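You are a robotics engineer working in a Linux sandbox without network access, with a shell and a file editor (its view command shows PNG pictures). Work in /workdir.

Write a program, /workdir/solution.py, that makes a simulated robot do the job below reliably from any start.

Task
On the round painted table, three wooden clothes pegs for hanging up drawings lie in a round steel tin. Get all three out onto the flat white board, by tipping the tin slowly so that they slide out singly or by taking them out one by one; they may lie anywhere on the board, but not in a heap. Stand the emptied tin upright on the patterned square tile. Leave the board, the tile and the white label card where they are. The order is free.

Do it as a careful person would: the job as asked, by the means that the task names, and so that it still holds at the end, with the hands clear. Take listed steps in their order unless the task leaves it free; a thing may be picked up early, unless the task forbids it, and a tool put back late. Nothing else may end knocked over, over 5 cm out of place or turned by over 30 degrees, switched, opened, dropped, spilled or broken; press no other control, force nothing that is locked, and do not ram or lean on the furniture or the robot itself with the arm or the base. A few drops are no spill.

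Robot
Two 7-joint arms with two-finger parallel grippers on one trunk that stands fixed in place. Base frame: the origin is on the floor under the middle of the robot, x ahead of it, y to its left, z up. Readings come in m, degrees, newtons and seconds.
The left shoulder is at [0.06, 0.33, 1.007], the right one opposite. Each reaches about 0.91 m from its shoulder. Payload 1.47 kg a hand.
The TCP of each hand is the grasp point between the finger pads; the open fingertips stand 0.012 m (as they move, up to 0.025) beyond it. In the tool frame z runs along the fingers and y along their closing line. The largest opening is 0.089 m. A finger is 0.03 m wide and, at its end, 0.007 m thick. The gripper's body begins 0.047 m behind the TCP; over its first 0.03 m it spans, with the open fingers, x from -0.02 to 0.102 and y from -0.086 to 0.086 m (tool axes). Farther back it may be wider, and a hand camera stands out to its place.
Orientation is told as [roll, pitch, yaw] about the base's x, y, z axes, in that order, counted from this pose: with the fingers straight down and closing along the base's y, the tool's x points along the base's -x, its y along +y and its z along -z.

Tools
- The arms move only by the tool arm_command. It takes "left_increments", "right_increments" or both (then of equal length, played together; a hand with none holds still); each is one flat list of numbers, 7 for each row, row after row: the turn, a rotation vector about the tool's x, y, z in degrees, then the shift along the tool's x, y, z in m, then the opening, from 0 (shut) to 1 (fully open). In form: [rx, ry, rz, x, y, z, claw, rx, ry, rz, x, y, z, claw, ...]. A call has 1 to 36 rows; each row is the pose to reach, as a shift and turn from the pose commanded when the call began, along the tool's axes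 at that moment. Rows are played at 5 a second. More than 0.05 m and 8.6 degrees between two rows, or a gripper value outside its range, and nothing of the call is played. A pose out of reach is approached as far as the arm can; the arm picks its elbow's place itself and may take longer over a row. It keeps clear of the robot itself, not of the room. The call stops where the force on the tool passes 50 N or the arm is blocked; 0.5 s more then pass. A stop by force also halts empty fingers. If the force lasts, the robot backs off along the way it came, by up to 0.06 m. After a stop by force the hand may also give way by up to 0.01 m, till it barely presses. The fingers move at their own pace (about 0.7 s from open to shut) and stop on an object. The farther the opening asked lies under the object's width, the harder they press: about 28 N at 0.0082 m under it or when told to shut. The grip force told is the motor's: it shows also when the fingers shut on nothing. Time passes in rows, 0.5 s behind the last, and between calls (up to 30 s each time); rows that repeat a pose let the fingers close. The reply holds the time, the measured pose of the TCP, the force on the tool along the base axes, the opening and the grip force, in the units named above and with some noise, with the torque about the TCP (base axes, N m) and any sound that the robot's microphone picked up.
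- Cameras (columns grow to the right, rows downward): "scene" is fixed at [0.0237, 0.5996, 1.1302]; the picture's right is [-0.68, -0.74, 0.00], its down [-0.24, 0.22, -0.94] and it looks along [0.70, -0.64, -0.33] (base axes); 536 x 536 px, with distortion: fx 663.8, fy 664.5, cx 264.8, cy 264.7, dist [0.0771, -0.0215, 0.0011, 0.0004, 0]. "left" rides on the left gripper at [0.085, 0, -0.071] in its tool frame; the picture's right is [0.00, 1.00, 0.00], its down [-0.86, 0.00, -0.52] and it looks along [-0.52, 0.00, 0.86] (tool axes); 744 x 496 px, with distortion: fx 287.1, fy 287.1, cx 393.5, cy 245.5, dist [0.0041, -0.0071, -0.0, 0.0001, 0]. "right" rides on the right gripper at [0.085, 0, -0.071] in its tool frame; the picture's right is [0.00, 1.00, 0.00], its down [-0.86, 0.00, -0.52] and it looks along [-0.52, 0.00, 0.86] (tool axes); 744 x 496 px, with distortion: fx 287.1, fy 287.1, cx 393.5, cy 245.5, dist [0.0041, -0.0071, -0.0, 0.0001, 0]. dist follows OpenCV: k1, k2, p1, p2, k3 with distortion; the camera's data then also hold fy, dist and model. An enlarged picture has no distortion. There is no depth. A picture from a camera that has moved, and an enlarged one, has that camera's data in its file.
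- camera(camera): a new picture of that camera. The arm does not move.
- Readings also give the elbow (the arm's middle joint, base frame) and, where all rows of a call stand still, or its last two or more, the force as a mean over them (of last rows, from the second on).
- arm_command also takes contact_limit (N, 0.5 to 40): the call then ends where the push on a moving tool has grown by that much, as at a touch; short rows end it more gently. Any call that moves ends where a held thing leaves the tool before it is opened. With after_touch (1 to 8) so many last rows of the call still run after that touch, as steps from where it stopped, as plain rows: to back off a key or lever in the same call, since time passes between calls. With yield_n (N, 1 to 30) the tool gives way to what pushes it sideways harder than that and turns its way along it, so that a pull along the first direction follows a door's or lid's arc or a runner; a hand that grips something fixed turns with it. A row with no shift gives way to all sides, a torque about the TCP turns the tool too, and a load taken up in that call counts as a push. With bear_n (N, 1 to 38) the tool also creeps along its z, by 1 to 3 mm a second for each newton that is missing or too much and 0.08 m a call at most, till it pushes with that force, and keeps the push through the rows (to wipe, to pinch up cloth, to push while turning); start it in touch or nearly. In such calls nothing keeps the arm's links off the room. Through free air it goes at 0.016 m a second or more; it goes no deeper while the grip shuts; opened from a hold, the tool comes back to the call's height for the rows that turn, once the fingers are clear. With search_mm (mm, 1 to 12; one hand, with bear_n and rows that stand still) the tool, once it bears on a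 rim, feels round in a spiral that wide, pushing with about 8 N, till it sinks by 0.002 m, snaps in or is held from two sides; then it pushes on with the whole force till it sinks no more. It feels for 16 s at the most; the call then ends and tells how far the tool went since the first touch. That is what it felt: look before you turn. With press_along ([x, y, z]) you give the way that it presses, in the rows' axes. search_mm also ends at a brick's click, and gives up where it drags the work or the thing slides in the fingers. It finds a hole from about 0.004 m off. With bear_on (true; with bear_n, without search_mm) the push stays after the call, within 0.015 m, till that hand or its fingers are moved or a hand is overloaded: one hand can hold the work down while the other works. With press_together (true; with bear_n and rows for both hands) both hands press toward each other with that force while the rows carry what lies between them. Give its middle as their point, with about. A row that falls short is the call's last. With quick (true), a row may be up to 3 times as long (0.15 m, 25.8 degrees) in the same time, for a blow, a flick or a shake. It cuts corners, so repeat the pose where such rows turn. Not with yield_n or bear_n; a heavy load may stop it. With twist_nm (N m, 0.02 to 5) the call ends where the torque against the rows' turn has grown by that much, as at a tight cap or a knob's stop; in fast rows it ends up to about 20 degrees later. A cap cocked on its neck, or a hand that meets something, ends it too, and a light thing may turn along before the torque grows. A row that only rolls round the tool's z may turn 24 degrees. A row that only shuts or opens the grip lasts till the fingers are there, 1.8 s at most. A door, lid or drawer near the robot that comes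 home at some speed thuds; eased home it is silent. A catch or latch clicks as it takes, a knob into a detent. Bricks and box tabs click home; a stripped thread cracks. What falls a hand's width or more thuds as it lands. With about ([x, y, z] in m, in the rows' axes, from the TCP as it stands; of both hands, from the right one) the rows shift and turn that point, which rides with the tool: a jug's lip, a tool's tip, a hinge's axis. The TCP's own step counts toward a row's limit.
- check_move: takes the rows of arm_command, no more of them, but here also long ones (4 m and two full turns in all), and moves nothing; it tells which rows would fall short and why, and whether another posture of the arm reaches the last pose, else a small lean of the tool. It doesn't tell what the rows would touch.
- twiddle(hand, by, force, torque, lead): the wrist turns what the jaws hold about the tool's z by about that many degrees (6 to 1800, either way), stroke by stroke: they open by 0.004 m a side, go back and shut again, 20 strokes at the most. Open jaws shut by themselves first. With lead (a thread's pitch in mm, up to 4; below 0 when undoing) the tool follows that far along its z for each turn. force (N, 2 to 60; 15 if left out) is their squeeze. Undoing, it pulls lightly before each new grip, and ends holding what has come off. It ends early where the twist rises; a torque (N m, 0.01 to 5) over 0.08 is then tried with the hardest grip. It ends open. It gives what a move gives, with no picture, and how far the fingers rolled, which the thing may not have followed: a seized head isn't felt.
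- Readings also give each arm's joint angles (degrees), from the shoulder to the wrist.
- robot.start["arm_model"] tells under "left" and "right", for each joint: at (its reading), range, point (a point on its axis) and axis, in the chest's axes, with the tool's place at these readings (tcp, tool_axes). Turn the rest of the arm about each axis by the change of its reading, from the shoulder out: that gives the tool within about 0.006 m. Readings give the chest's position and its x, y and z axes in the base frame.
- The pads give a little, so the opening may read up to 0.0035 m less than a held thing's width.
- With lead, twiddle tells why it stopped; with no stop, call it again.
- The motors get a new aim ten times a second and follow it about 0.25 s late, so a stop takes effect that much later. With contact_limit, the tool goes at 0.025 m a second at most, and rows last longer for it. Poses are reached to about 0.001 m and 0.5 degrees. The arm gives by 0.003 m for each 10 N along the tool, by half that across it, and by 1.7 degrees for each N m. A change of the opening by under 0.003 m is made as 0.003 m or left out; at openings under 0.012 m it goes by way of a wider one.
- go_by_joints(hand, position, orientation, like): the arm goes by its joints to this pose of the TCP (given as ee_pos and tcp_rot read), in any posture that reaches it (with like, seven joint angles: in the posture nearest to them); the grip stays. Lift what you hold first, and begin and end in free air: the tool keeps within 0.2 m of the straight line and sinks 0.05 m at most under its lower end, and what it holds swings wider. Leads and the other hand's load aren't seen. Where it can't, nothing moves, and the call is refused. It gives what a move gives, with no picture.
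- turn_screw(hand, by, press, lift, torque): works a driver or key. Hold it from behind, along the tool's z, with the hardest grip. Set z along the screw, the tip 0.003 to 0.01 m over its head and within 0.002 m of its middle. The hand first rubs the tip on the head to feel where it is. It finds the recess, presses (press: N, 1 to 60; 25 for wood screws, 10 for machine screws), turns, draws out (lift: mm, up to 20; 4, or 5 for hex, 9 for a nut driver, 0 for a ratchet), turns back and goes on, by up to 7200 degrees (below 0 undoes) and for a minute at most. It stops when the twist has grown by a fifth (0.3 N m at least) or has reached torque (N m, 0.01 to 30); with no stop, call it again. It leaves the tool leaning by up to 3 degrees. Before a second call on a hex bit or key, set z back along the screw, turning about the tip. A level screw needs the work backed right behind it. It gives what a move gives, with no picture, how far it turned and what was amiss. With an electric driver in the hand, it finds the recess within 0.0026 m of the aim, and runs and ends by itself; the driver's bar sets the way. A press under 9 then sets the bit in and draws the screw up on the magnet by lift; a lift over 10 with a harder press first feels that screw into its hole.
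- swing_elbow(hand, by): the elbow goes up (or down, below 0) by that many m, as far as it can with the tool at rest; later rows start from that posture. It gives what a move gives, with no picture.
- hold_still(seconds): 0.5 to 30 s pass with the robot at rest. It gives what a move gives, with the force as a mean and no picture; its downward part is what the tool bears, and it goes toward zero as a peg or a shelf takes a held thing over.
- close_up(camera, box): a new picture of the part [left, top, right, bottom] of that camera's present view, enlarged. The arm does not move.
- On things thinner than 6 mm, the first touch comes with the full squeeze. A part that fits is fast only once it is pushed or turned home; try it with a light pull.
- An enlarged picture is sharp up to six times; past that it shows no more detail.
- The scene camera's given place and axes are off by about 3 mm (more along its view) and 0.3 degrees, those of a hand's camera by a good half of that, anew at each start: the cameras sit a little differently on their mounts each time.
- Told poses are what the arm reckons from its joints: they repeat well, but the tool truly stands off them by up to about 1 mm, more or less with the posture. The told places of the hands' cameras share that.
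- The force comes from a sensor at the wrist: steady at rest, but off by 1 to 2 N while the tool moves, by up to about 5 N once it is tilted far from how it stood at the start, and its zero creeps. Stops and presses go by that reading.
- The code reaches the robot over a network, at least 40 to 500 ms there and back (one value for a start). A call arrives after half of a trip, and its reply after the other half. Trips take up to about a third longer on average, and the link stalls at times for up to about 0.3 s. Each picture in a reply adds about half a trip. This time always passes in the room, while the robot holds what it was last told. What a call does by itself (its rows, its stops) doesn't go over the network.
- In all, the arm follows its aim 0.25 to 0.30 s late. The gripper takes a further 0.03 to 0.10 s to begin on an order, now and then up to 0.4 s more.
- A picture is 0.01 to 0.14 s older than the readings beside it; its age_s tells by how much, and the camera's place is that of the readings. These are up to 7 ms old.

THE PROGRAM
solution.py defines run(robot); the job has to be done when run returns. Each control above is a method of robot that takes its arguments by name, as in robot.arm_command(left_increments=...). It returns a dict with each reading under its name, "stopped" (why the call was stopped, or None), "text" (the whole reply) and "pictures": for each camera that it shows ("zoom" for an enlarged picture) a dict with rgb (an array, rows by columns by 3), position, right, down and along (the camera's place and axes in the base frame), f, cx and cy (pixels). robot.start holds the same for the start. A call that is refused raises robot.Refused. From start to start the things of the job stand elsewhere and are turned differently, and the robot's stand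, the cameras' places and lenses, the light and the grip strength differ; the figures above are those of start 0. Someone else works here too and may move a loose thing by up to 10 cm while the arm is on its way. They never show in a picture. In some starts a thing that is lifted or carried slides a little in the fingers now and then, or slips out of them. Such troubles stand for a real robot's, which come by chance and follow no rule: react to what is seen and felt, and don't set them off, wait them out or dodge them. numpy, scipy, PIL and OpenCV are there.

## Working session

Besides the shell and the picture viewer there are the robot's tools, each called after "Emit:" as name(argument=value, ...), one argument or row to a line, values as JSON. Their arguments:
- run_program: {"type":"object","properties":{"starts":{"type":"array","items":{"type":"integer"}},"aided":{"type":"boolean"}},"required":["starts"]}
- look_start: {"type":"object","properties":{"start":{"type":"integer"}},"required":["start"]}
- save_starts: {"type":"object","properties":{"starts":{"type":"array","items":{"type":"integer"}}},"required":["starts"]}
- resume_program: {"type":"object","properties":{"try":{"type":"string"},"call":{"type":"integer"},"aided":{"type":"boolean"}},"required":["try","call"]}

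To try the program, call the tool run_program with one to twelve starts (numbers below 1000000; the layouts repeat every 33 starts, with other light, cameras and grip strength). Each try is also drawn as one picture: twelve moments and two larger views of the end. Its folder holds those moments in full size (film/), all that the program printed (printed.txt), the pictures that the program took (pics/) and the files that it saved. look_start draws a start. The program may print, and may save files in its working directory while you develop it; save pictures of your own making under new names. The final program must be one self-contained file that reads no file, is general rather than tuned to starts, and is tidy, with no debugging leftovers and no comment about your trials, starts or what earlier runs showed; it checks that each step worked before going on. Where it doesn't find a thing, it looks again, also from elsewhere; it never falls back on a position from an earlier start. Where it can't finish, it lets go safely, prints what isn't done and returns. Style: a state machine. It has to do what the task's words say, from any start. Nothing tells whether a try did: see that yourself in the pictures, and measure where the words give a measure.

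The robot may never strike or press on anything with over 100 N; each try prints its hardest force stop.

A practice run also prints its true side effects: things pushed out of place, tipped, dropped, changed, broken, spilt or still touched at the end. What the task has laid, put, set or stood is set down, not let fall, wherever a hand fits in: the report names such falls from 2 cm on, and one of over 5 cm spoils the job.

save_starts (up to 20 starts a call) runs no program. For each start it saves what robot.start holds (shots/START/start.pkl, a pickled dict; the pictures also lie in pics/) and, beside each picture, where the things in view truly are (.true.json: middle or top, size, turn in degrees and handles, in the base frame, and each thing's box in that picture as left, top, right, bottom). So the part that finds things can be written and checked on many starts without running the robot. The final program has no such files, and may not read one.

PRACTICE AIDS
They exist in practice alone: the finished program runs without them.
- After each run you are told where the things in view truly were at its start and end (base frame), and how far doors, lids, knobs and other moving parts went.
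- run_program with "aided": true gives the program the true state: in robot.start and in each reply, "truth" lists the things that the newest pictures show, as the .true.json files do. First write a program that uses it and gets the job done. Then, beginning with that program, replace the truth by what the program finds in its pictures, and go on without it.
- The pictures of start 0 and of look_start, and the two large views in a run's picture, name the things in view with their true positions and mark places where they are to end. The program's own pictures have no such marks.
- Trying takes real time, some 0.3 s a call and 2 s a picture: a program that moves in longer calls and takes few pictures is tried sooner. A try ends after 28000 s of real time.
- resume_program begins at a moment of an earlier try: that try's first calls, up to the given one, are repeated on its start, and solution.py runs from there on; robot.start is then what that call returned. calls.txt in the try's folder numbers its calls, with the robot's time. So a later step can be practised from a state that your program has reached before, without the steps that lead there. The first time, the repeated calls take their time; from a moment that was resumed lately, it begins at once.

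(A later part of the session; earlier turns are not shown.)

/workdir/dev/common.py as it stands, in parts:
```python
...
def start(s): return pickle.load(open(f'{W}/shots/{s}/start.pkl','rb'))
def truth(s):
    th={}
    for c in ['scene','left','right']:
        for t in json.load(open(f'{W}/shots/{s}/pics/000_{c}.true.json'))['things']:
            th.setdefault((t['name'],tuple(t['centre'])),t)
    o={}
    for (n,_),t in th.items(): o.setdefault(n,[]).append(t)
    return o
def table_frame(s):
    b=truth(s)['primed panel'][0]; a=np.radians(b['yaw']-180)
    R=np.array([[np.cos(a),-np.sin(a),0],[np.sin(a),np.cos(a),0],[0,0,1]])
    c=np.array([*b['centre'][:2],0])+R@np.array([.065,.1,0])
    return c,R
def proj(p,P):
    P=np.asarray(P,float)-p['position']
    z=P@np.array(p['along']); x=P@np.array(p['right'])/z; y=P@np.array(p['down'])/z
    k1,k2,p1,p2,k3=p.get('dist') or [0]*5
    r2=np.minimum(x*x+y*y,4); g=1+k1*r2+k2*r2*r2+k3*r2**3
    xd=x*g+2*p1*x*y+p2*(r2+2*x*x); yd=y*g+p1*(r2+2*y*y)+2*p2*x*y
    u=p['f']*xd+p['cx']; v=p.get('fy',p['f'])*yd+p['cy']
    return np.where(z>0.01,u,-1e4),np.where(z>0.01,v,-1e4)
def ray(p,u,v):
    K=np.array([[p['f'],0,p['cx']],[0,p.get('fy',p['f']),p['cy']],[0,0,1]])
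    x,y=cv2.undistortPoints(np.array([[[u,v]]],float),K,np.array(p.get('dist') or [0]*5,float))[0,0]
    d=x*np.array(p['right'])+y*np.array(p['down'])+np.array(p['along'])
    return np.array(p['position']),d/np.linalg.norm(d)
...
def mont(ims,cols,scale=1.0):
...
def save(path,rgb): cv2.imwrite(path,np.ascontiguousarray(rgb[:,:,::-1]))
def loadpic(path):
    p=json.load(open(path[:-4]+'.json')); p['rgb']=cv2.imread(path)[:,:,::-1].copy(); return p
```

View /tmp/a.png

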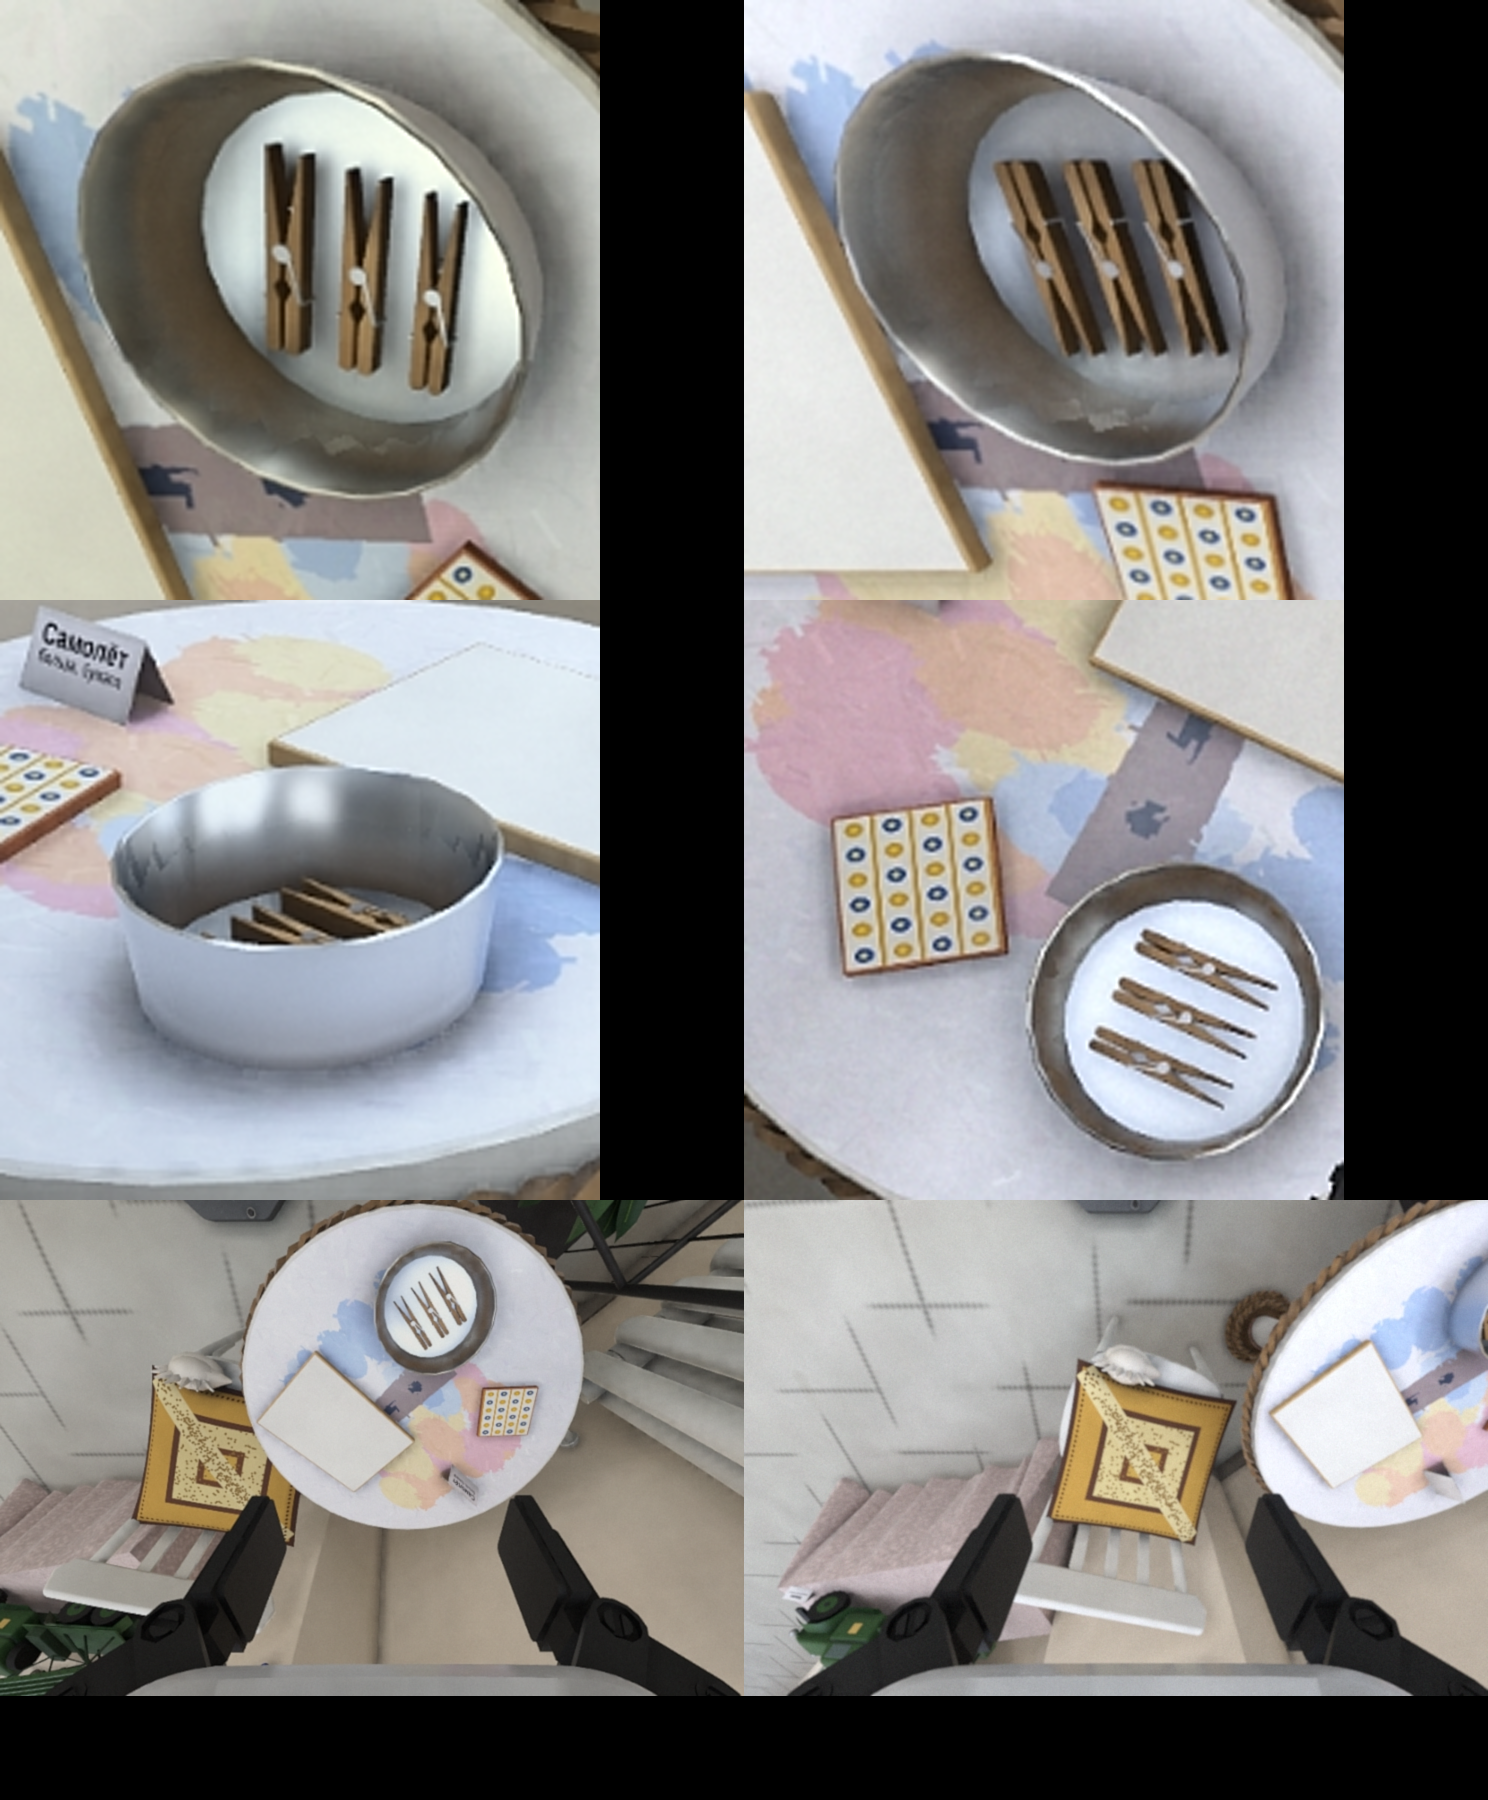

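```bash
cd /workdir/dev; sed -i "s/p.get('dist') or \[0\]\*5/p.get('dist',[0]*5)/" common.py; cat >> common.py <<'E'
def tri(obs):
    A=np.zeros((3,3));b=np.zeros(3);L=[]
    for s,cam,u,v in obs:
        c,R=table_frame(s); o,d=ray(start(s)['pictures'][cam],u,v); o=R.T@(o-c); d=R.T@d
        M=np.eye(3)-np.outer(d,d);A+=M;b+=M@o;L.append((M,o))
    x=np.linalg.solve(A,b); return x.round(3),[float(round(np.linalg.norm(M@(x-o)),3)) for M,o in L]
E
python3 - <<'E'
from common import *
print('ball',tri([(1,'left',655,366),(7,'left',655,354),(15,'left',671,175),(2,'left',641,408),(10,'left',680,402),(0,'scene',12,168)]))
for s in range(33):
    c,R=table_frame(s); t=truth(s); st=start(s)
    f=lambda p:(R.T@(np.array(p)-c))[:2].round(2)
    d=lambda p,sg:round(float(np.hypot(p[0]-.06,p[1]-.33*sg)),2)
    tin=t['ultrasonic bath'][0]['centre'];til=t['painted tile'][0]['centre'];bo=t['primed panel'][0]['centre']
    print(s,c[:2].round(3),'tin',f(tin),'tile',f(til),'L',d(tin,1),d(til,1),d(bo,1),'R',d(tin,-1),d(til,-1),d(bo,-1),'lh',f(st['left_ee_pos']),np.round(st['left_joint angles']).astype(int)[[0,2,4,6]],np.round(st['right_joint angles']).astype(int)[[0,2,4,6]])
ims=[start(s)['pictures']['scene']['rgb'] for s in (15,17,4)]
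save('/tmp/a.png',mont(ims,3))
E
```

```text
ball (array([-0.256,  0.359,  1.04 ]), [0.001, 0.003, 0.001, 0.001, 0.003, 0.001])
0 [0.735 0.06 ] tin [-0.16  0.07] tile [0.   0.16] L 0.56 0.69 0.71 R 0.69 0.88 0.68 lh [-0.27  0.24] [  76  -60  -29 -152] [  40  -12   -2 -151]
1 [0.685 0.01 ] tin [-0.1   0.09] tile [0.05 0.1 ] L 0.57 0.71 0.7 R 0.67 0.8 0.61 lh [-0.27  0.26] [  60  -40  -20 -151] [  26    4    0 -150]
2 [0.735 0.06 ] tin [-0.09  0.15] tile [0.06 0.06] L 0.59 0.76 0.71 R 0.79 0.86 0.68 lh [-0.3   0.25] [  67  -49  -26 -153] [  23   14   -2 -142]
3 [0.635 0.06 ] tin [-0.1   0.09] tile [0.07 0.11] L 0.5 0.67 0.63 R 0.67 0.82 0.59 lh [-0.2   0.25] [  56  -43  -20 -159] [  42  -13   -2 -151]
4 [0.685 0.06 ] tin [-0.1   0.09] tile [0.11 0.11] L 0.55 0.75 0.67 R 0.71 0.89 0.63 lh [-0.18  0.33] [ -84  110  -58 -144] [  26    4    0 -150]
5 [ 0.635 -0.04 ] tin [-0.09  0.15] tile [0.07 0.05] L 0.53 0.72 0.69 R 0.66 0.73 0.54 lh [-0.21  0.23] [  89  -53  -27 -134] [  55  -25   -4 -149]
6 [0.735 0.06 ] tin [-0.11  0.11] tile [0.11 0.12] L 0.59 0.8 0.71 R 0.75 0.94 0.68 lh [-0.3   0.25] [  78  -54  -34 -145] [  47  -18   -3 -150]
7 [0.685 0.06 ] tin [-0.05  0.14] tile [0.13 0.08] L 0.59 0.78 0.67 R 0.78 0.88 0.63 lh [-0.26  0.26] [  49  -38  -18 -162] [  28    5    0 -146]
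8 [0.685 0.01 ] tin [-0.1   0.09] tile [0.07 0.06] L 0.57 0.74 0.7 R 0.67 0.81 0.61 lh [-0.24  0.21] [  80  -55  -24 -144] [  27    4    0 -149]
9 [0.635 0.06 ] tin [-0.14  0.1 ] tile [0.08 0.13] L 0.47 0.67 0.63 R 0.65 0.84 0.59 lh [-0.33  0.19] [  48  -27  -21 -142] [ -14   45  -22 -146]
10 [0.685 0.01 ] tin [-0.12  0.07] tile [0.09 0.14] L 0.56 0.74 0.7 R 0.65 0.86 0.61 lh [-0.25  0.28] [  29  -19   -7 -167] [  95  -70  -18 -147]
11 [0.635 0.01 ] tin [-0.1   0.09] tile [0.03 0.08] L 0.52 0.65 0.66 R 0.64 0.74 0.56 lh [-0.08  0.33] [ 108  -81  -47 -148] [  83  -50  -18 -140]
12 [ 0.562 -0.477] tin [-0.1   0.09] tile [0.13 0.07] L 0.83 1.06 0.92 R 0.49 0.67 0.42 lh [-0.39  0.25] [  26   17   -4 -136] [-74  47  16 144]
13 [0.685 0.06 ] tin [-0.1   0.09] tile [0.1  0.13] L 0.55 0.74 0.67 R 0.71 0.89 0.63 lh [-0.21  0.25] [  76  -62  -25 -156] [  26    4    0 -150]
14 [ 0.685 -0.04 ] tin [-0.08  0.11] tile [0.11 0.17] L 0.61 0.77 0.73 R 0.68 0.87 0.59 lh [-0.19  0.25] [ 104  -75  -33 -139] [  22    4    0 -154]
15 [0.635 0.01 ] tin [-0.07  0.09] tile [0.08 0.09] L 0.56 0.69 0.66 R 0.66 0.79 0.56 lh [-0.19  0.29] [  80  -55  -33 -145] [  22    6    0 -152]
16 [ 0.685 -0.04 ] tin [-0.12  0.09] tile [0.05 0.1 ] L 0.58 0.73 0.73 R 0.64 0.79 0.59 lh [-0.11  0.25] [ 129  -96  -42 -138] [  52  -24   -4 -150]
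17 [0.635 0.01 ] tin [-0.09  0.11] tile [0.07 0.17] L 0.53 0.66 0.66 R 0.66 0.82 0.56 lh [-0.18  0.23] [  38  -23   -6 -162] [  28    5    0 -146]
18 [0.635 0.01 ] tin [-0.01  0.14] tile [0.14 0.09] L 0.59 0.75 0.66 R 0.74 0.84 0.56 lh [-0.31  0.21] [  51  -23  -16 -142] [ -11   43  -18 -143]
19 [ 0.685 -0.04 ] tin [-0.14  0.08] tile [0.1  0.11] L 0.57 0.77 0.73 R 0.61 0.83 0.59 lh [-0.26  0.21] [  39  -14   -4 -154] [ -56   90  -40 -138]
20 [0.685 0.06 ] tin [-0.11  0.09] tile [0.1  0.08] L 0.55 0.75 0.67 R 0.71 0.86 0.63 lh [-0.29  0.18] [  50  -27  -13 -152] [ -21   46  -18 -150]
21 [0.685 0.06 ] tin [-0.11  0.09] tile [0.14 0.06] L 0.55 0.8 0.67 R 0.71 0.89 0.63 lh [-0.28  0.23] [  57  -38  -21 -153] [  47  -18   -3 -150]
22 [0.685 0.01 ] tin [-0.11  0.09] tile [0.08 0.06] L 0.57 0.75 0.7 R 0.67 0.82 0.61 lh [-0.2   0.21] [  33  -18   -2 -164] [   3   23   -4 -152]
23 [0.685 0.06 ] tin [-0.1   0.09] tile [0.14 0.1 ] L 0.55 0.78 0.67 R 0.71 0.91 0.63 lh [-0.22  0.21] [  84  -63  -32 -145] [  26    4    0 -150]
24 [0.685 0.06 ] tin [-0.12  0.09] tile [0.13 0.09] L 0.54 0.77 0.67 R 0.7 0.89 0.63 lh [-0.29  0.18] [  50  -27  -13 -152] [  23   12   -1 -145]
25 [0.548 0.492] tin [-0.09  0.12] tile [0.1  0.11] L 0.39 0.57 0.51 R 0.91 1.08 0.87 lh [-0.09  0.05] [-58  34  10 152] [  40    5   -1 -135]
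26 [0.635 0.01 ] tin [-0.11  0.11] tile [0.06 0.13] L 0.51 0.66 0.66 R 0.65 0.79 0.56 lh [-0.22  0.27] [  58  -40  -20 -154] [  24    4    0 -152]
27 [0.685 0.01 ] tin [-0.09  0.14] tile [0.07 0.11] L 0.56 0.73 0.7 R 0.72 0.83 0.61 lh [-0.38  0.23] [  50  -25  -19 -142] [  29    4    0 -147]
28 [0.685 0.06 ] tin [-0.17  0.07] tile [0.11 0.05] L 0.5 0.76 0.67 R 0.65 0.86 0.63 lh [-0.38  0.18] [  49  -26  -20 -142] [  16    6    0 -158]
29 [0.735 0.01 ] tin [-0.05  0.13] tile [0.13 0.06] L 0.66 0.84 0.74 R 0.78 0.89 0.66 lh [-0.3   0.29] [  58  -43  -19 -158] [  40  -11   -2 -151]
30 [0.735 0.06 ] tin [-0.12  0.1 ] tile [0.07 0.12] L 0.58 0.76 0.71 R 0.74 0.9 0.68 lh [-0.31  0.28] [-38  30  13 167] [  27    4    0 -149]
31 [0.735 0.06 ] tin [-0.11  0.09] tile [0.06 0.13] L 0.6 0.75 0.71 R 0.75 0.9 0.68 lh [-0.32  0.23] [  57  -40  -21 -154] [ -16   44  -22 -146]
32 [0.685 0.01 ] tin [-0.09  0.12] tile [0.06 0.11] L 0.57 0.71 0.7 R 0.7 0.82 0.61 lh [-0.21  0.23] [  91  -69  -27 -146] [ -19   47  -23 -147]
```

```bash
cd /workdir; cat > dev/base.py <<'E'
import numpy as np, cv2, pickle
from scipy.spatial.transform import Rotation as Rot
DOWN=np.diag([-1.,1,-1])
def rot(rpy): return Rot.from_euler('xyz',rpy,degrees=True).as_matrix()@DOWN
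def rpy(R): return Rot.from_matrix(R@DOWN).as_euler('xyz',degrees=True)
class Arm:
    def __init__(s,robot,side):
        s.robot,s.side=robot,side; s.take(robot.start); s.claw=1.0
    def take(s,r):
        s.r=r; s.p=np.array(r[s.side+'_ee_pos']); s.R=rot(r[s.side+'_tcp_rot']); s.q=np.array(r[s.side+'_joint angles'])
        return r
    def rows(s,p,R,claw,step,turn):
        d=s.R.T@(np.array(p)-s.p); w=Rot.from_matrix(s.R.T@R).as_rotvec(degrees=True)
        n=max(1,int(np.ceil(max(np.linalg.norm(d)/step,np.linalg.norm(w)/turn))))
        return [float(x) for k in range(1,n+1) for x in (*(w*k/n),*(d*k/n),claw)]
    def go(s,p,R=None,claw=None,step=0.025,turn=8,tag='',**kw):
        R=s.R if R is None else R
        if claw is not None: s.claw=claw
        rows=s.rows(p,R,s.claw*1.0,step,turn)
        r=s.take(s.robot.arm_command(**{s.side+'_increments':rows[:36*7]},**kw))
        s.show(tag,p,R); return r
    def show(s,tag,p=None,R=None):
        r=s.r
        print(f"{tag:10s} t={r['time']:.1f} p={s.p} rot={r[s.side+'_tcp_rot']} err={None if p is None else ((s.p-p)*1000).round(1)} q={s.q.round().astype(int).tolist()} el={r[s.side+'_elbow']} F={r[s.side+'_contact_force']} w={r[s.side+'_gripper_width']} g={r[s.side+'_grip_force']} stop={r['stopped']} pics={list(r.get('pictures',{}))}")
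def things(r,name): return [t for t in r['truth'] if t['name']==name]
E
cat dev/base.py - > solution.py <<'E'
def run(robot):
    st=robot.start
    print(type(st['truth']), str(st['truth'])[:600])
    L=Arm(robot,'left'); Rr=Arm(robot,'right')
    tin=np.array(things(st,'ultrasonic bath')[0]['centre']); tile=np.array(things(st,'painted tile')[0]['centre']); board=np.array(things(st,'primed panel')[0]['centre'])
    pegs=things(st,'clothes peg')
    r=Rr.go([0.33,-0.33,1.05],tag='park'); print(r['text'])
    L.go([*L.p[:2],1.05],tag='up')
    L.go([*(tin[:2]+[0,-.03]),1.03],tag='over')
    print(robot.camera(camera='left')['text'])
    L.go([*(tin[:2]+[0.05,-.03]),0.92],tag='survey')
    robot.camera(camera='left')
    print(robot.check_move(left_increments=L.rows([*tile[:2]+[.15,0],0.74],rot([0,0,90]),1,.1,30))['text'])
    L.go([*tin[:2],0.82],tag='hover',claw=0.22)
    robot.camera(camera='left')
    r=robot.close_up(camera='left',box=[270,100,520,350]); print({k:v for k,v in r['pictures']['zoom'].items() if k!='rgb'},r['pictures']['zoom']['rgb'].shape)
    for k,pg in enumerate(pegs):
        c=np.array(pg['centre']); yaw=(pg['yaw']+90)%180-90
        L.go([*c[:2],0.80],rot([0,0,yaw]),claw=0.21,tag='above')
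        robot.camera(camera='left')
        L.go([*c[:2],0.752],rot([0,0,yaw]),tag='near')
        robot.camera(camera='left')
        r=L.go([*c[:2],0.73],rot([0,0,yaw]),tag='down',contact_limit=4,step=0.004)
        if k==0: print(r['text'])
        L.go(L.p+[0,0,0.002],tag='back')
        r=L.go(L.p,claw=0.06,tag='shut')
        if k==0: print(r['text'])
        robot.camera(camera='left')
        L.go([*c[:2],0.795],rot([0,0,yaw]),tag='lift')
        t=board[:2]+[-0.045,0.045-0.035*(2-k)]
        L.go([*t,0.795],rot([0,0,0]),tag='carry')
        robot.camera(camera='left')
        L.go([*t,0.752],rot([0,0,0]),tag='low')
        L.go([*t,0.738],rot([0,0,0]),tag='set',contact_limit=3,step=0.003)
        L.go(L.p,claw=0.25,tag='open')
        L.go([*t,0.80],rot([0,0,0]),tag='up')
    d=tile[:2]-[.06,.33]; a=np.degrees(np.arctan2(d[1],d[0])); u=d/np.linalg.norm(d)
    R=rot([0,0,a+90])
    g=tin[:2]-0.067*u
    L.go([*g,0.82],R,claw=0.3,tag='tin above')
    robot.camera(camera='left')
    L.go([*g,0.755],R,tag='tin down',contact_limit=4)
    L.go(L.p,claw=0,tag='tin shut')
    robot.camera(camera='left')
    print(robot.hold_still(seconds=1)['text'])
    L.go([*g,0.785],R,tag='tin lift',step=0.01)
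    r=robot.hold_still(seconds=1);print(r['text'])
    r=robot.camera(camera='left'); print(things(r,'ultrasonic bath'))
    g=tile[:2]-0.067*u
    L.go([*g,0.785],R,tag='tin carry',step=0.015)
    r=robot.camera(camera='left'); print(things(r,'ultrasonic bath'))
    L.go([*g,0.755],R,tag='tin set',step=0.003,contact_limit=3)
    r=robot.camera(camera='left'); print(things(r,'ultrasonic bath'))
    L.go(L.p,claw=0.3,tag='tin open')
    L.go([*g,0.86],R,tag='away')
    r=robot.camera(camera='left'); print(things(r,'ultrasonic bath'))
E
```

```text
(no output)
```

Emit:
run_program(
  starts=[0],
  aided=true,
)

```text
start 0: the program ran to its end; ended at 78 s after 71 calls; force stops 0; side effects: panel was pushed out of place; iron stand was pushed out of place; iron stand is still touched; picture: runs/003_start0/film.png
truly, at the start (base frame, m): clothes peg middle [0.58, 0.127, 0.714], turned -1.0 degrees; primed panel middle [0.67, -0.04, 0.711], turned 180.0 degrees; clothes peg middle [0.58, 0.101, 0.714], turned -1.0 degrees; clothes peg middle [0.581, 0.153, 0.714], turned -1.0 degrees; ultrasonic bath middle [0.58, 0.127, 0.73], turned -1.0 degrees; painted tile middle [0.74, 0.222, 0.709], turned 165.0 degrees; decorated bottle middle [0.58, 0.57, 1.087], turned -140.0 degrees
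truly, at the end (base frame, m): clothes peg middle [0.613, -0.044, 0.722], turned 14.0 degrees; primed panel middle [0.684, -0.089, 0.711], turned -170.0 degrees; clothes peg middle [0.636, 0.068, 0.714], turned -45.0 degrees; clothes peg middle [0.66, 0.078, 0.715], turned -54.0 degrees; ultrasonic bath middle [0.661, 0.096, 0.73], turned -49.0 degrees; painted tile middle [0.74, 0.222, 0.709], turned 165.0 degrees; painted round table middle [0.735, 0.06, 0.352], turned 180.0 degrees
.8
left_ee_pos: [0.5127, 0.1338, 0.7864]
left_tcp_rot: [-0.1, -0.1, 80.4]
left_contact_force: [0.2, 0.2, 0.1]
left_mean force: [0.2, 0.12, 0.14]
left_torque: [-0.03, 0.02, 0.0]
left_gripper_width: 0.0
left_grip_force: 23.2
left_joint angles: [134.0, -80.2, -91.4, 116.7, -81.9, 84.4, -29.5]
left_elbow: [0.2979, 0.501, 1.056]
right_ee_pos: [0.3295, -0.3311, 1.0492]
right_tcp_rot: [-0.1, 0.0, 0.0]
right_contact_force: [0.0, -0.1, 0.1]
right_mean force: [0.04, -0.17, 0.07]
right_torque: [0.03, -0.01, 0.0]
right_gripper_width: 0.0888
right_grip_force: 0.1
right_joint angles: [28.9, -45.0, -19.5, 138.2, -13.8, 85.4, -164.0]
right_elbow: [-0.0832, -0.429, 1.2491]
the left forearm leant on something, up to 24 N
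chest position: [-0.0004, -0.001, 1.0071]
chest axes: [[1.0, 0.0, 0.0003], [0.0, 1.0, 0.0008], [-0.0003, -0.0008, 1.0]]
hardest press of base, trunk or arm so far: 33 N
stops so far: 4
[{'name': 'ultrasonic bath', 'centre': [0.661, 0.096, 0.73], 'size': [0.14, 0.136, 0.05], 'yaw': -49.0, 'tilt': 0, 'foot_top_z': [0.705, 0.755]}]
tin carry  t=66.4 p=[0.5536 0.1605 0.786 ] rot=[0.1, 0.0, 80.5] err=[-120.2  -72.     1. ] q=[134, -81, -92, 110, -82, 85, -36] el=[0.299, 0.5011, 1.0512] F=[0.2, -0.8, 0.5] w=0.0 g=22.9 stop=stopped in row 5 (left hand): the arm was blocked (forearm on something outside); the commanded pose is now the measured one pics=[]
[{'name': 'ultrasonic bath', 'centre': [0.661, 0.096, 0.73], 'size': [0.14, 0.136, 0.05], 'yaw': -49.0, 'tilt': 0, 'foot_top_z': [0.705, 0.755]}]
tin set    t=74.9 p=[0.634  0.1928 0.769 ] rot=[-0.4, -0.1, 79.9] err=[-39.8 -39.7  14. ] q=[140, -82, -96, 93, -83, 84, -48] el=[0.3169, 0.4769, 1.0409] F=[0.1, 0.2, 0.1] w=0.0 g=22.9 stop=stopped in row 36 (left hand): the arm was blocked; the commanded pose is now the measured one pics=[]
[{'name': 'ultrasonic bath', 'centre': [0.661, 0.096, 0.73], 'size': [0.14, 0.136, 0.05], 'yaw': -49.0, 'tilt': 0, 'foot_top_z': [0.705, 0.755]}]
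tin open   t=76.2 p=[0.634  0.1929 0.769 ] rot=[-0.4, -0.1, 79.9] err=[0.  0.1 0. ] q=[140, -82, -96, 93, -83, 84, -48] el=[0.3169, 0.4769, 1.0409] F=[0.1, 0.1, 0.0] w=0.0269 g=0.1 stop=None pics=[]
away       t=77.8 p=[0.6737 0.2303 0.8619] rot=[-0.1, 0.0, 80.7] err=[-0.1 -2.2  1.9] q=[142, -76, -91, 81, -76, 92, -56] el=[0.3169, 0.462, 1.0789] F=[0.1, -0.4, 0.0] w=0.0269 g=0.0 stop=None pics=[]
[{'name': 'ultrasonic bath', 'centre': [0.661, 0.096, 0.73], 'size': [0.14, 0.136, 0.05], 'yaw': -49.0, 'tilt': 0, 'foot_top_z': [0.705, 0.755]}]
```

```bash
cd /workdir/runs/003_start0; ls . pics | head -80 | tr '\n' ' '; grep -E "t=[0-9]" printed.txt | cut -c1-290 | head -48; sed -n 1,30p printed.txt | cut -c1-250
```

```text
.: calls.txt film film.png pics printed.txt solution.py  pics: 000_left.json 000_left.png 000_right.json 000_right.png 000_scene.json 000_scene.png 005_left.json 005_left.png 007_left.json 007_left.png 010_left.json 010_left.png 011_zoom.json 011_zoom.png 013_left.json 013_left.png 016_left.json 016_left.png 020_left.json 020_left.png 024_left.json 024_left.png 031_left.json 031_left.png 033_left.json 033_left.png 038_left.json 038_left.png 041_left.json 041_left.png 048_left.json 048_left.png 051_left.json 051_left.png 055_left.json 055_left.png 059_left.json 059_left.png 066_left.json 066_left.png 070_left.json 070_left.png 075_left.json 075_left.png 077_left.json 077_left.png 080_left.json 080_left.png 083_left.json 083_left.png park       t=2.6 p=[ 0.3291 -0.3303  1.0492] rot=[0.0, -0.1, 0.0] err=[-0.9 -0.3 -0.8] q=[29, -45, -20, 138, -14, 85, -164] el=[-0.083, -0.4291, 1.248] F=[-0.1, -0.1, 0.1] w=0.0888 g=0.1 stop=None pics=[]
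up         t=3.8 p=[0.4615 0.3013 1.0502] rot=[0.0, -0.1, 0.0] err=[-0.1  0.4  0.2] q=[75, -32, -56, 118, -26, 82, -153] el=[0.068, 0.466, 1.2719] F=[-0.1, 0.1, -0.1] w=0.0888 g=0.0 stop=None pics=[]
over       t=6.3 p=[0.5811 0.0975 1.0298] rot=[-0.2, -0.1, 0.2] err=[ 1.1  0.5 -0.2] q=[158, -32, -115, 81, -29, 84, -138] el=[0.2412, 0.3528, 1.2419] F=[0.1, 0.2, -0.1] w=0.0888 g=0.0 stop=None pics=[]
survey     t=8.0 p=[0.6284 0.096  0.9202] rot=[-0.2, -0.1, 0.0] err=[-1.6 -1.   0.2] q=[163, -45, -122, 81, -38, 75, -136] el=[0.2889, 0.353, 1.1959] F=[-0.1, -0.1, 0.3] w=0.0888 g=0.0 stop=None pics=[]
hover      t=9.9 p=[0.5801 0.1282 0.82  ] rot=[0.1, 0.1, 0.1] err=[0.1 1.2 0. ] q=[154, -42, -124, 104, -42, 57, -132] el=[0.2772, 0.3859, 1.203] F=[0.0, -0.1, 0.2] w=0.0199 g=0.0 stop=None pics=[]
above      t=10.8 p=[0.5804 0.1261 0.8006] rot=[0.1, 0.0, -1.0] err=[ 0.4 -0.9  0.6] q=[155, -45, -125, 104, -44, 56, -132] el=[0.284, 0.386, 1.194] F=[0.0, 0.1, -0.3] w=0.0199 g=0.1 stop=None pics=[]
near       t=11.9 p=[0.5806 0.1271 0.7507] rot=[-0.2, -0.2, -0.9] err=[ 0.6  0.1 -1.3] q=[158, -49, -130, 104, -48, 50, -130] el=[0.3011, 0.3838, 1.1741] F=[0.0, -0.2, 0.1] w=0.0199 g=0.0 stop=None pics=[]
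down       t=13.8 p=[0.5803 0.1271 0.7366] rot=[-0.1, -0.1, -0.9] err=[0.3 0.1 6.6] q=[159, -51, -131, 104, -50, 50, -129] el=[0.3059, 0.384, 1.1661] F=[-0.3, 0.3, 0.3] w=0.0197 g=0.1 stop=stopped in row 6 (left hand): the force on the tool changed by as much as was asked; the commanded po
back       t=14.6 p=[0.58   0.1279 0.7386] rot=[-0.2, -0.2, -0.9] err=[-0.3  0.8  0. ] q=[158, -50, -131, 104, -50, 50, -129] el=[0.3051, 0.385, 1.167] F=[-0.3, 0.1, -0.1] w=0.0199 g=0.0 stop=None pics=[]
shut       t=15.6 p=[0.5793 0.1272 0.7389] rot=[0.0, 0.0, -1.1] err=[-0.7 -0.7  0.3] q=[158, -50, -131, 104, -50, 50, -129] el=[0.3052, 0.3841, 1.1669] F=[0.2, -0.1, 0.1] w=0.0125 g=17.9 stop=None pics=[]
lift       t=16.9 p=[0.58   0.1275 0.7948] rot=[0.0, 0.0, -1.2] err=[ 0.   0.5 -0.2] q=[155, -45, -126, 104, -44, 55, -132] el=[0.2859, 0.387, 1.1919] F=[0.2, -0.2, 0.1] w=0.0125 g=18.0 stop=None pics=[]
carry      t=18.8 p=[ 0.6195 -0.0323  0.7949] rot=[0.0, 0.1, -0.2] err=[-5.5 32.7 -0.1] q=[175, -86, -90, 67, -86, 91, -118] el=[0.355, 0.3009, 1.0278] F=[0.6, 0.2, -0.2] w=0.0125 g=17.7 stop=None pics=[]
low        t=19.7 p=[ 0.6183 -0.0334  0.7948] rot=[0.0, 0.1, -0.1] err=[-6.7 31.6 42.8] q=[176, -86, -90, 67, -86, 91, -118] el=[0.355, 0.3009, 1.0278] F=[0.1, -0.2, 0.0] w=0.0125 g=18.2 stop=None pics=[]
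set        t=20.7 p=[ 0.6191 -0.0328  0.7917] rot=[-0.1, 0.1, 0.4] err=[-5.9 32.2 53.7] q=[175, -88, -88, 67, -89, 93, -117] el=[0.3559, 0.301, 1.0192] F=[0.0, 0.0, 0.3] w=0.0125 g=17.4 stop=None pics=[]
open       t=21.7 p=[ 0.62   -0.0334  0.7918] rot=[-0.1, 0.1, 0.4] err=[ 0.9 -0.6  0.1] q=[176, -88, -88, 66, -89, 93, -118] el=[0.356, 0.2999, 1.0191] F=[0.1, -0.1, 0.0] w=0.0223 g=0.0 stop=None pics=[]
up         t=22.4 p=[ 0.6199 -0.0334  0.7917] rot=[-0.1, 0.0, 0.4] err=[-5.1 31.6 -8.3] q=[176, -87, -90, 66, -87, 92, -118] el=[0.3561, 0.3009, 1.0249] F=[-0.2, 0.1, 0.3] w=0.0223 g=0.0 stop=None pics=[]
above      t=24.0 p=[0.5928 0.044  0.7959] rot=[0.0, -0.6, -0.7] err=[ 12.8 -57.   -4.1] q=[157, -86, -89, 89, -86, 91, -115] el=[0.349, 0.3951, 1.0308] F=[0.0, 0.0, -0.1] w=0.0185 g=0.1 stop=stopped in row 5 (left hand): the arm was blocked (forearm on something outside); the commanded po
near       t=25.5 p=[0.5832 0.0425 0.7874] rot=[0.2, -0.9, -1.8] err=[  3.2 -58.5  35.4] q=[156, -86, -90, 91, -86, 90, -114] el=[0.3491, 0.4001, 1.0289] F=[0.7, 0.7, 1.3] w=0.0185 g=0.0 stop=stopped in row 3 (left hand): the arm was blocked; the commanded pose is now the measured one pics
down       t=27.4 p=[0.5795 0.0461 0.7807] rot=[0.2, -0.7, -2.3] err=[ -0.5 -54.9  50.7] q=[155, -86, -91, 93, -87, 89, -114] el=[0.3469, 0.4051, 1.028] F=[0.9, 0.7, 2.9] w=0.0185 g=0.0 stop=stopped in row 6 (left hand): the force on the tool changed by as much as was asked; the commanded 
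back       t=28.1 p=[0.5799 0.0456 0.7808] rot=[0.2, -0.5, -2.2] err=[ 0.4 -0.5 -1.9] q=[156, -86, -91, 92, -86, 89, -114] el=[0.348, 0.4032, 1.0281] F=[0.0, 0.0, 0.5] w=0.0185 g=0.0 stop=None pics=[]
shut       t=29.1 p=[0.5804 0.0466 0.7809] rot=[0.3, -0.3, -2.0] err=[0.5 1.  0.1] q=[156, -86, -91, 92, -86, 89, -114] el=[0.348, 0.4032, 1.0281] F=[0.2, 0.0, 0.1] w=0.0048 g=0.0 stop=None pics=[]
lift       t=30.4 p=[0.5803 0.1007 0.7973] rot=[-0.3, -0.4, -1.2] err=[ 0.3 -0.3  2.3] q=[146, -84, -89, 99, -84, 89, -116] el=[0.3312, 0.449, 1.037] F=[0.1, 0.0, 0.0] w=0.0048 g=0.0 stop=None pics=[]
carry      t=32.9 p=[ 0.6276 -0.0251  0.7943] rot=[0.0, 0.0, 0.4] err=[ 2.6  4.9 -0.7] q=[175, -86, -90, 66, -86, 91, -119] el=[0.356, 0.302, 1.0271] F=[-0.2, 0.1, 0.2] w=0.0048 g=0.0 stop=None pics=[]
low        t=34.0 p=[ 0.6262 -0.0276  0.7532] rot=[0.0, -0.2, 0.4] err=[1.2 2.4 1.2] q=[175, -89, -93, 66, -88, 88, -118] el=[0.356, 0.3019, 1.0101] F=[0.1, -0.8, 2.3] w=0.0048 g=0.0 stop=None pics=[]
set        t=34.7 p=[ 0.626  -0.028   0.7523] rot=[-0.1, 0.0, 0.4] err=[ 1.   2.  14.3] q=[175, -89, -93, 66, -88, 88, -118] el=[0.3561, 0.301, 1.0089] F=[-0.2, -1.5, 1.5] w=0.0048 g=0.0 stop=None pics=[]
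open       t=36.5 p=[ 0.6258 -0.0282  0.7528] rot=[-0.1, 0.1, 0.4] err=[-0.2 -0.2  0.5] q=[175, -91, -90, 66, -90, 89, -118] el=[0.356, 0.3008, 1.0029] F=[-0.4, -0.8, 1.2] w=0.0216 g=0.1 stop=None pics=[]
up         t=37.4 p=[ 0.6257 -0.0275  0.7758] rot=[-0.1, 0.0, 0.4] err=[  0.7   2.5 -24.2] q=[175, -87, -92, 66, -86, 89, -118] el=[0.3559, 0.302, 1.0209] F=[0.0, -0.1, 0.1] w=0.0216 g=0.0 stop=None pics=[]
above      t=39.6 p=[0.5789 0.1496 0.7996] rot=[0.1, 0.0, -1.2] err=[-2.1 -3.4 -0.4] q=[139, -84, -89, 103, -84, 90, -119] el=[0.314, 0.4817, 1.0379] F=[0.3, -0.1, -0.2] w=0.0187 g=0.1 stop=None pics=[]
near       t=41.4 p=[0.5786 0.1412 0.7632] rot=[0.2, 0.4, -1.8] err=[ -2.4 -11.8  11.2] q=[140, -86, -92, 102, -86, 87, -119] el=[0.319, 0.4758, 1.025] F=[-0.4, -1.0, 0.2] w=0.0187 g=0.1 stop=stopped in row 2 (left hand): the arm was blocked (forearm on something outside); the commanded po
down       t=44.0 p=[0.5791 0.1475 0.7327] rot=[0.1, -0.3, -1.6] err=[-1.9 -5.5  2.7] q=[139, -88, -96, 103, -89, 84, -119] el=[0.316, 0.481, 1.0149] F=[-0.1, -0.6, -0.3] w=0.0187 g=0.1 stop=None pics=[]
back       t=44.7 p=[0.5796 0.1484 0.733 ] rot=[0.0, -0.1, -1.5] err=[ 0.5  0.9 -1.7] q=[139, -88, -96, 103, -89, 84, -119] el=[0.316, 0.481, 1.0149] F=[0.0, -0.2, 0.1] w=0.0187 g=0.0 stop=None pics=[]
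shut       t=45.7 p=[0.5795 0.1485 0.733 ] rot=[0.0, -0.1, -1.6] err=[-0.1  0.1  0. ] q=[139, -88, -96, 103, -89, 84, -119] el=[0.3162, 0.4821, 1.015] F=[0.0, -0.1, -0.1] w=0.0055 g=0.0 stop=None pics=[]
lift       t=47.0 p=[0.5807 0.1563 0.7924] rot=[-0.1, 0.0, -0.5] err=[-0.3  3.3 -2.6] q=[138, -84, -90, 103, -84, 89, -119] el=[0.3109, 0.4861, 1.0391] F=[0.1, 0.1, -0.1] w=0.0055 g=0.0 stop=None pics=[]
carry      t=49.7 p=[0.6276 0.007  0.7959] rot=[0.0, 0.1, -0.1] err=[2.6 2.  0.9] q=[169, -84, -92, 72, -83, 90, -119] el=[0.356, 0.335, 1.0362] F=[0.1, 0.1, 0.1] w=0.0055 g=0.0 stop=None pics=[]
low        t=50.8 p=[0.6247 0.0054 0.7525] rot=[0.0, 0.1, 0.0] err=[-0.3  0.4  0.5] q=[169, -87, -95, 73, -85, 86, -119] el=[0.357, 0.3359, 1.0179] F=[0.3, 0.4, 0.2] w=0.0055 g=0.0 stop=None pics=[]
set        t=52.3 p=[0.6259 0.0047 0.7379] rot=[0.0, 0.1, 0.4] err=[ 0.9 -0.3 -0.1] q=[169, -88, -96, 72, -86, 85, -118] el=[0.358, 0.3341, 1.012] F=[-0.2, -0.1, 0.1] w=0.0055 g=0.0 stop=None pics=[]
open       t=53.3 p=[0.6257 0.0044 0.738 ] rot=[0.1, 0.1, 0.4] err=[-0.2 -0.3  0.1] q=[169, -88, -96, 72, -86, 85, -118] el=[0.3581, 0.333, 1.012] F=[-0.4, -0.6, 0.5] w=0.0223 g=0.1 stop=None pics=[]
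up         t=54.5 p=[0.6247 0.0057 0.8   ] rot=[-0.2, -0.2, 0.0] err=[-0.3  0.7  0. ] q=[168, -84, -92, 73, -84, 90, -119] el=[0.356, 0.3369, 1.0372] F=[0.2, -0.3, 0.0] w=0.0228 g=0.1 stop=None pics=[]
tin above  t=57.2 p=[0.5135 0.1359 0.8203] rot=[-0.2, -0.3, 80.6] err=[-0.3 -1.6  0.3] q=[134, -78, -88, 116, -79, 87, -30] el=[0.296, 0.5009, 1.0691] F=[-0.2, -0.1, 0.2] w=0.0269 g=0.1 stop=None pics=[]
tin down   t=59.4 p=[0.5087 0.1255 0.8119] rot=[-0.2, -0.4, 80.8] err=[ -5.1 -12.   56.9] q=[135, -79, -88, 116, -80, 87, -28] el=[0.3, 0.4961, 1.065] F=[-0.2, 0.2, 0.3] w=0.0269 g=0.1 stop=stopped in row 1 (left hand): the arm was blocked; the commanded pose is now the measured one pics=[
tin shut   t=60.4 p=[0.5088 0.1255 0.812 ] rot=[-0.2, -0.4, 80.8] err=[0.1 0.  0.1] q=[135, -79, -88, 116, -80, 87, -28] el=[0.3, 0.4961, 1.065] F=[-0.1, 0.1, 0.3] w=0.0 g=22.9 stop=None pics=[]
tin lift   t=63.2 p=[0.5124 0.1337 0.7868] rot=[-0.1, -0.1, 80.3] err=[-1.4 -3.8  1.8] q=[134, -80, -91, 117, -82, 84, -30] el=[0.2981, 0.5021, 1.0561] F=[-0.1, 0.0, -0.1] w=0.0 g=22.1 stop=None pics=[]
tin carry  t=66.4 p=[0.5536 0.1605 0.786 ] rot=[0.1, 0.0, 80.5] err=[-120.2  -72.     1. ] q=[134, -81, -92, 110, -82, 85, -36] el=[0.299, 0.5011, 1.0512] F=[0.2, -0.8, 0.5] w=0.0 g=22.9 stop=stopped in row 5 (left hand): the arm was blocked (forearm on something outside); the commanded po
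tin set    t=74.9 p=[0.634  0.1928 0.769 ] rot=[-0.4, -0.1, 79.9] err=[-39.8 -39.7  14. ] q=[140, -82, -96, 93, -83, 84, -48] el=[0.3169, 0.4769, 1.0409] F=[0.1, 0.2, 0.1] w=0.0 g=22.9 stop=stopped in row 36 (left hand): the arm was blocked; the commanded pose is now the measured one pics=
tin open   t=76.2 p=[0.634  0.1929 0.769 ] rot=[-0.4, -0.1, 79.9] err=[0.  0.1 0. ] q=[140, -82, -96, 93, -83, 84, -48] el=[0.3169, 0.4769, 1.0409] F=[0.1, 0.1, 0.0] w=0.0269 g=0.1 stop=None pics=[]
away       t=77.8 p=[0.6737 0.2303 0.8619] rot=[-0.1, 0.0, 80.7] err=[-0.1 -2.2  1.9] q=[142, -76, -91, 81, -76, 92, -56] el=[0.3169, 0.462, 1.0789] F=[0.1, -0.4, 0.0] w=0.0269 g=0.0 stop=None pics=[]
<class 'list'> [{'name': 'clothes peg', 'centre': [0.58, 0.127, 0.714], 'size': [0.072, 0.012, 0.01], 'yaw': -1.0, 'tilt': 0, 'foot_top_z': [0.709, 0.719]}, {'name': 'primed panel', 'centre': [0.67, -0.04, 0.711], 'size': [0.2, 0.15, 0.012], 'yaw': 1
park       t=2.6 p=[ 0.3291 -0.3303  1.0492] rot=[0.0, -0.1, 0.0] err=[-0.9 -0.3 -0.8] q=[29, -45, -20, 138, -14, 85, -164] el=[-0.083, -0.4291, 1.248] F=[-0.1, -0.1, 0.1] w=0.0888 g=0.1 stop=None pics=[]
time: 2.6
left_ee_pos: [0.4615, 0.3009, 0.9872]
left_tcp_rot: [0.0, 0.0, 0.0]
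left_contact_force: [-0.2, -0.2, 0.2]
left_torque: [0.04, -0.02, 0.0]
left_gripper_width: 0.0888
left_grip_force: 0.1
left_joint angles: [75.6, -31.7, -60.5, 126.3, -28.7, 72.9, -151.6]
left_elbow: [0.0709, 0.4691, 1.2699]
right_ee_pos: [0.3291, -0.3303, 1.0492]
right_tcp_rot: [0.0, -0.1, 0.0]
right_contact_force: [-0.1, -0.1, 0.1]
right_torque: [0.0, -0.02, 0.0]
right_gripper_width: 0.0888
right_grip_force: 0.1
right_joint angles: [28.8, -45.2, -19.5, 138.3, -13.8, 85.3, -164.1]
right_elbow: [-0.083, -0.4291, 1.248]
right joints allow a turn about the tool's z of: [360.0, -90.0]
chest position: [-0.0003, 0.0, 1.007]
chest axes: [[1.0, 0.0, 0.0001], [0.0, 1.0, 0.0001], [-0.0001, -0.0001, 1.0]]
up         t=3.8 p=[0.4615 0.3013 1.0502] rot=[0.0, -0.1, 0.0] err=[-0.1  0.4  0.2] q=[75, -32, -56, 118, -26, 82, -153] el=[0.068, 0.466, 1.2719] F=[-0.1, 0.1, -0.1] w=0.0888 g=0.0 stop=None pics=[]
over       t=6.3 p=[0.5811 0.0975 1.0298] rot=[-0.2, -0.1, 0.2] err=[ 1.1  0.5 -0.2] q=[158, -32, -115, 81, -29, 84, -138] el=[0.2412, 0.3528, 1.2419] F=[0.1, 0.2, -0.1] w=0.0888 g=0.0 stop=None pics=[]
taken
survey     t=8.0 p=[0.6284 0.096  0.9202] rot=[-0.2, -0.1, 0.0] err=[-1.6 -1.   0.2] q=[163, -45, -122, 81, -38, 75, -136] el=[0.2889, 0.353, 1.1959] F=[-0.1, -0.1, 0.3] w=0.0888 g=0.0 stop=None pics=[]
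left hand would fall short: row 2, 3, 4 (row 2: joint 1 at its end (1 is at the shoulder); short by 0.007 m and 2.0 degrees; no clear posture reaches the last pose from here)
hover      t=9.9 p=[0.5801 0.1282 0.82  ] rot=[0.1, 0.1, 0.1] err=[0.1 1.2 0. ] q=[154, -42, -124, 104, -42, 57, -132] el=[0.2772, 0.3859, 1.203] F=[0.0, -0.1, 0.2] w=0.0199 g=0.0 stop=None pics=[]
{'position': array([0.4949, 0.1284, 0.891 ]), 'right': array([-2.e-04,  1.e+00,  3.e-03]), 'down': array([ 0.8565, -0.0014,  0.5161]), 'along': array([ 0.5161,  0.0027, -0.8565]), 'f': 574.8, 'cx': 368.9, 'cy': 291.1, 'age_s': 0.029} (500, 744, 3)
above      t=10.8 p=[0.5804 0.1261 0.8006] rot=[0.1, 0.0, -1.0] err=[ 0.4 -0.9  0.6] q=[155, -45, -125, 104, -44, 56, -132] el=[0.284, 0.386, 1.194] F=[0.0, 0.1, -0.3] w=0.0199 g=0.1 stop=None pics=[]
```

View /workdir/runs/003_start0/film.png

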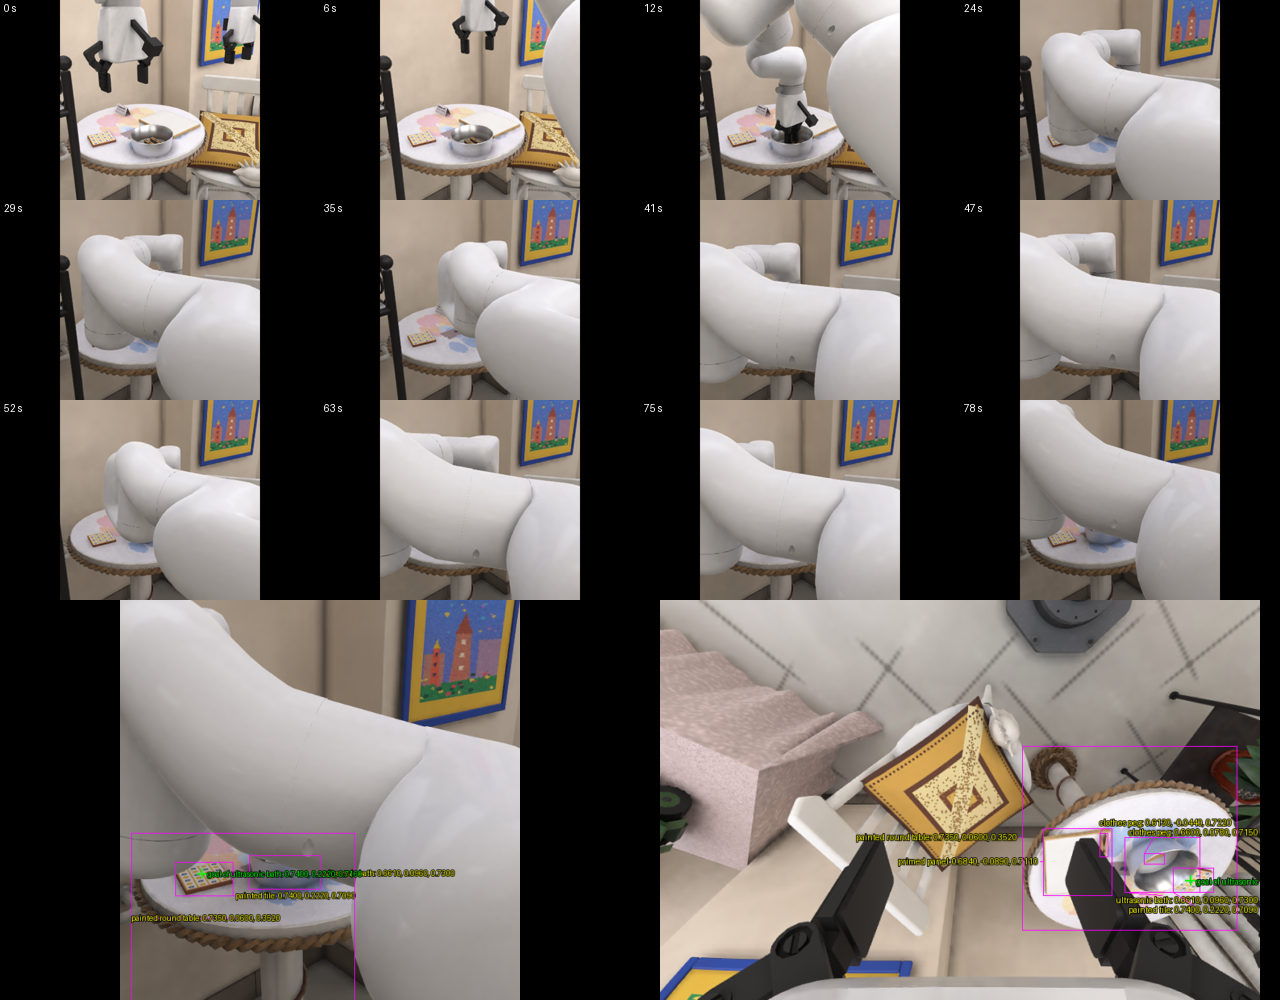

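```bash
cd /workdir/dev; python3 - <<'E'
from common import *
d='../runs/003_start0/pics/'
save('/tmp/a.png',mont([loadpic(d+n+'.png')['rgb'] for n in ['007_left','013_left','011_zoom','024_left']],2))
E
cat ../runs/003_start0/calls.txt | head -12 | cut -c1-150
```

```text
1 2.6 s arm_command
2 3.8 s arm_command
3 6.3 s arm_command
4 6.4 s camera
5 8.0 s arm_command
6 8.1 s camera
7 8.2 s check_move
8 9.9 s arm_command
9 9.9 s camera
10 10.0 s close_up
11 10.8 s arm_command
12 10.9 s camera
```

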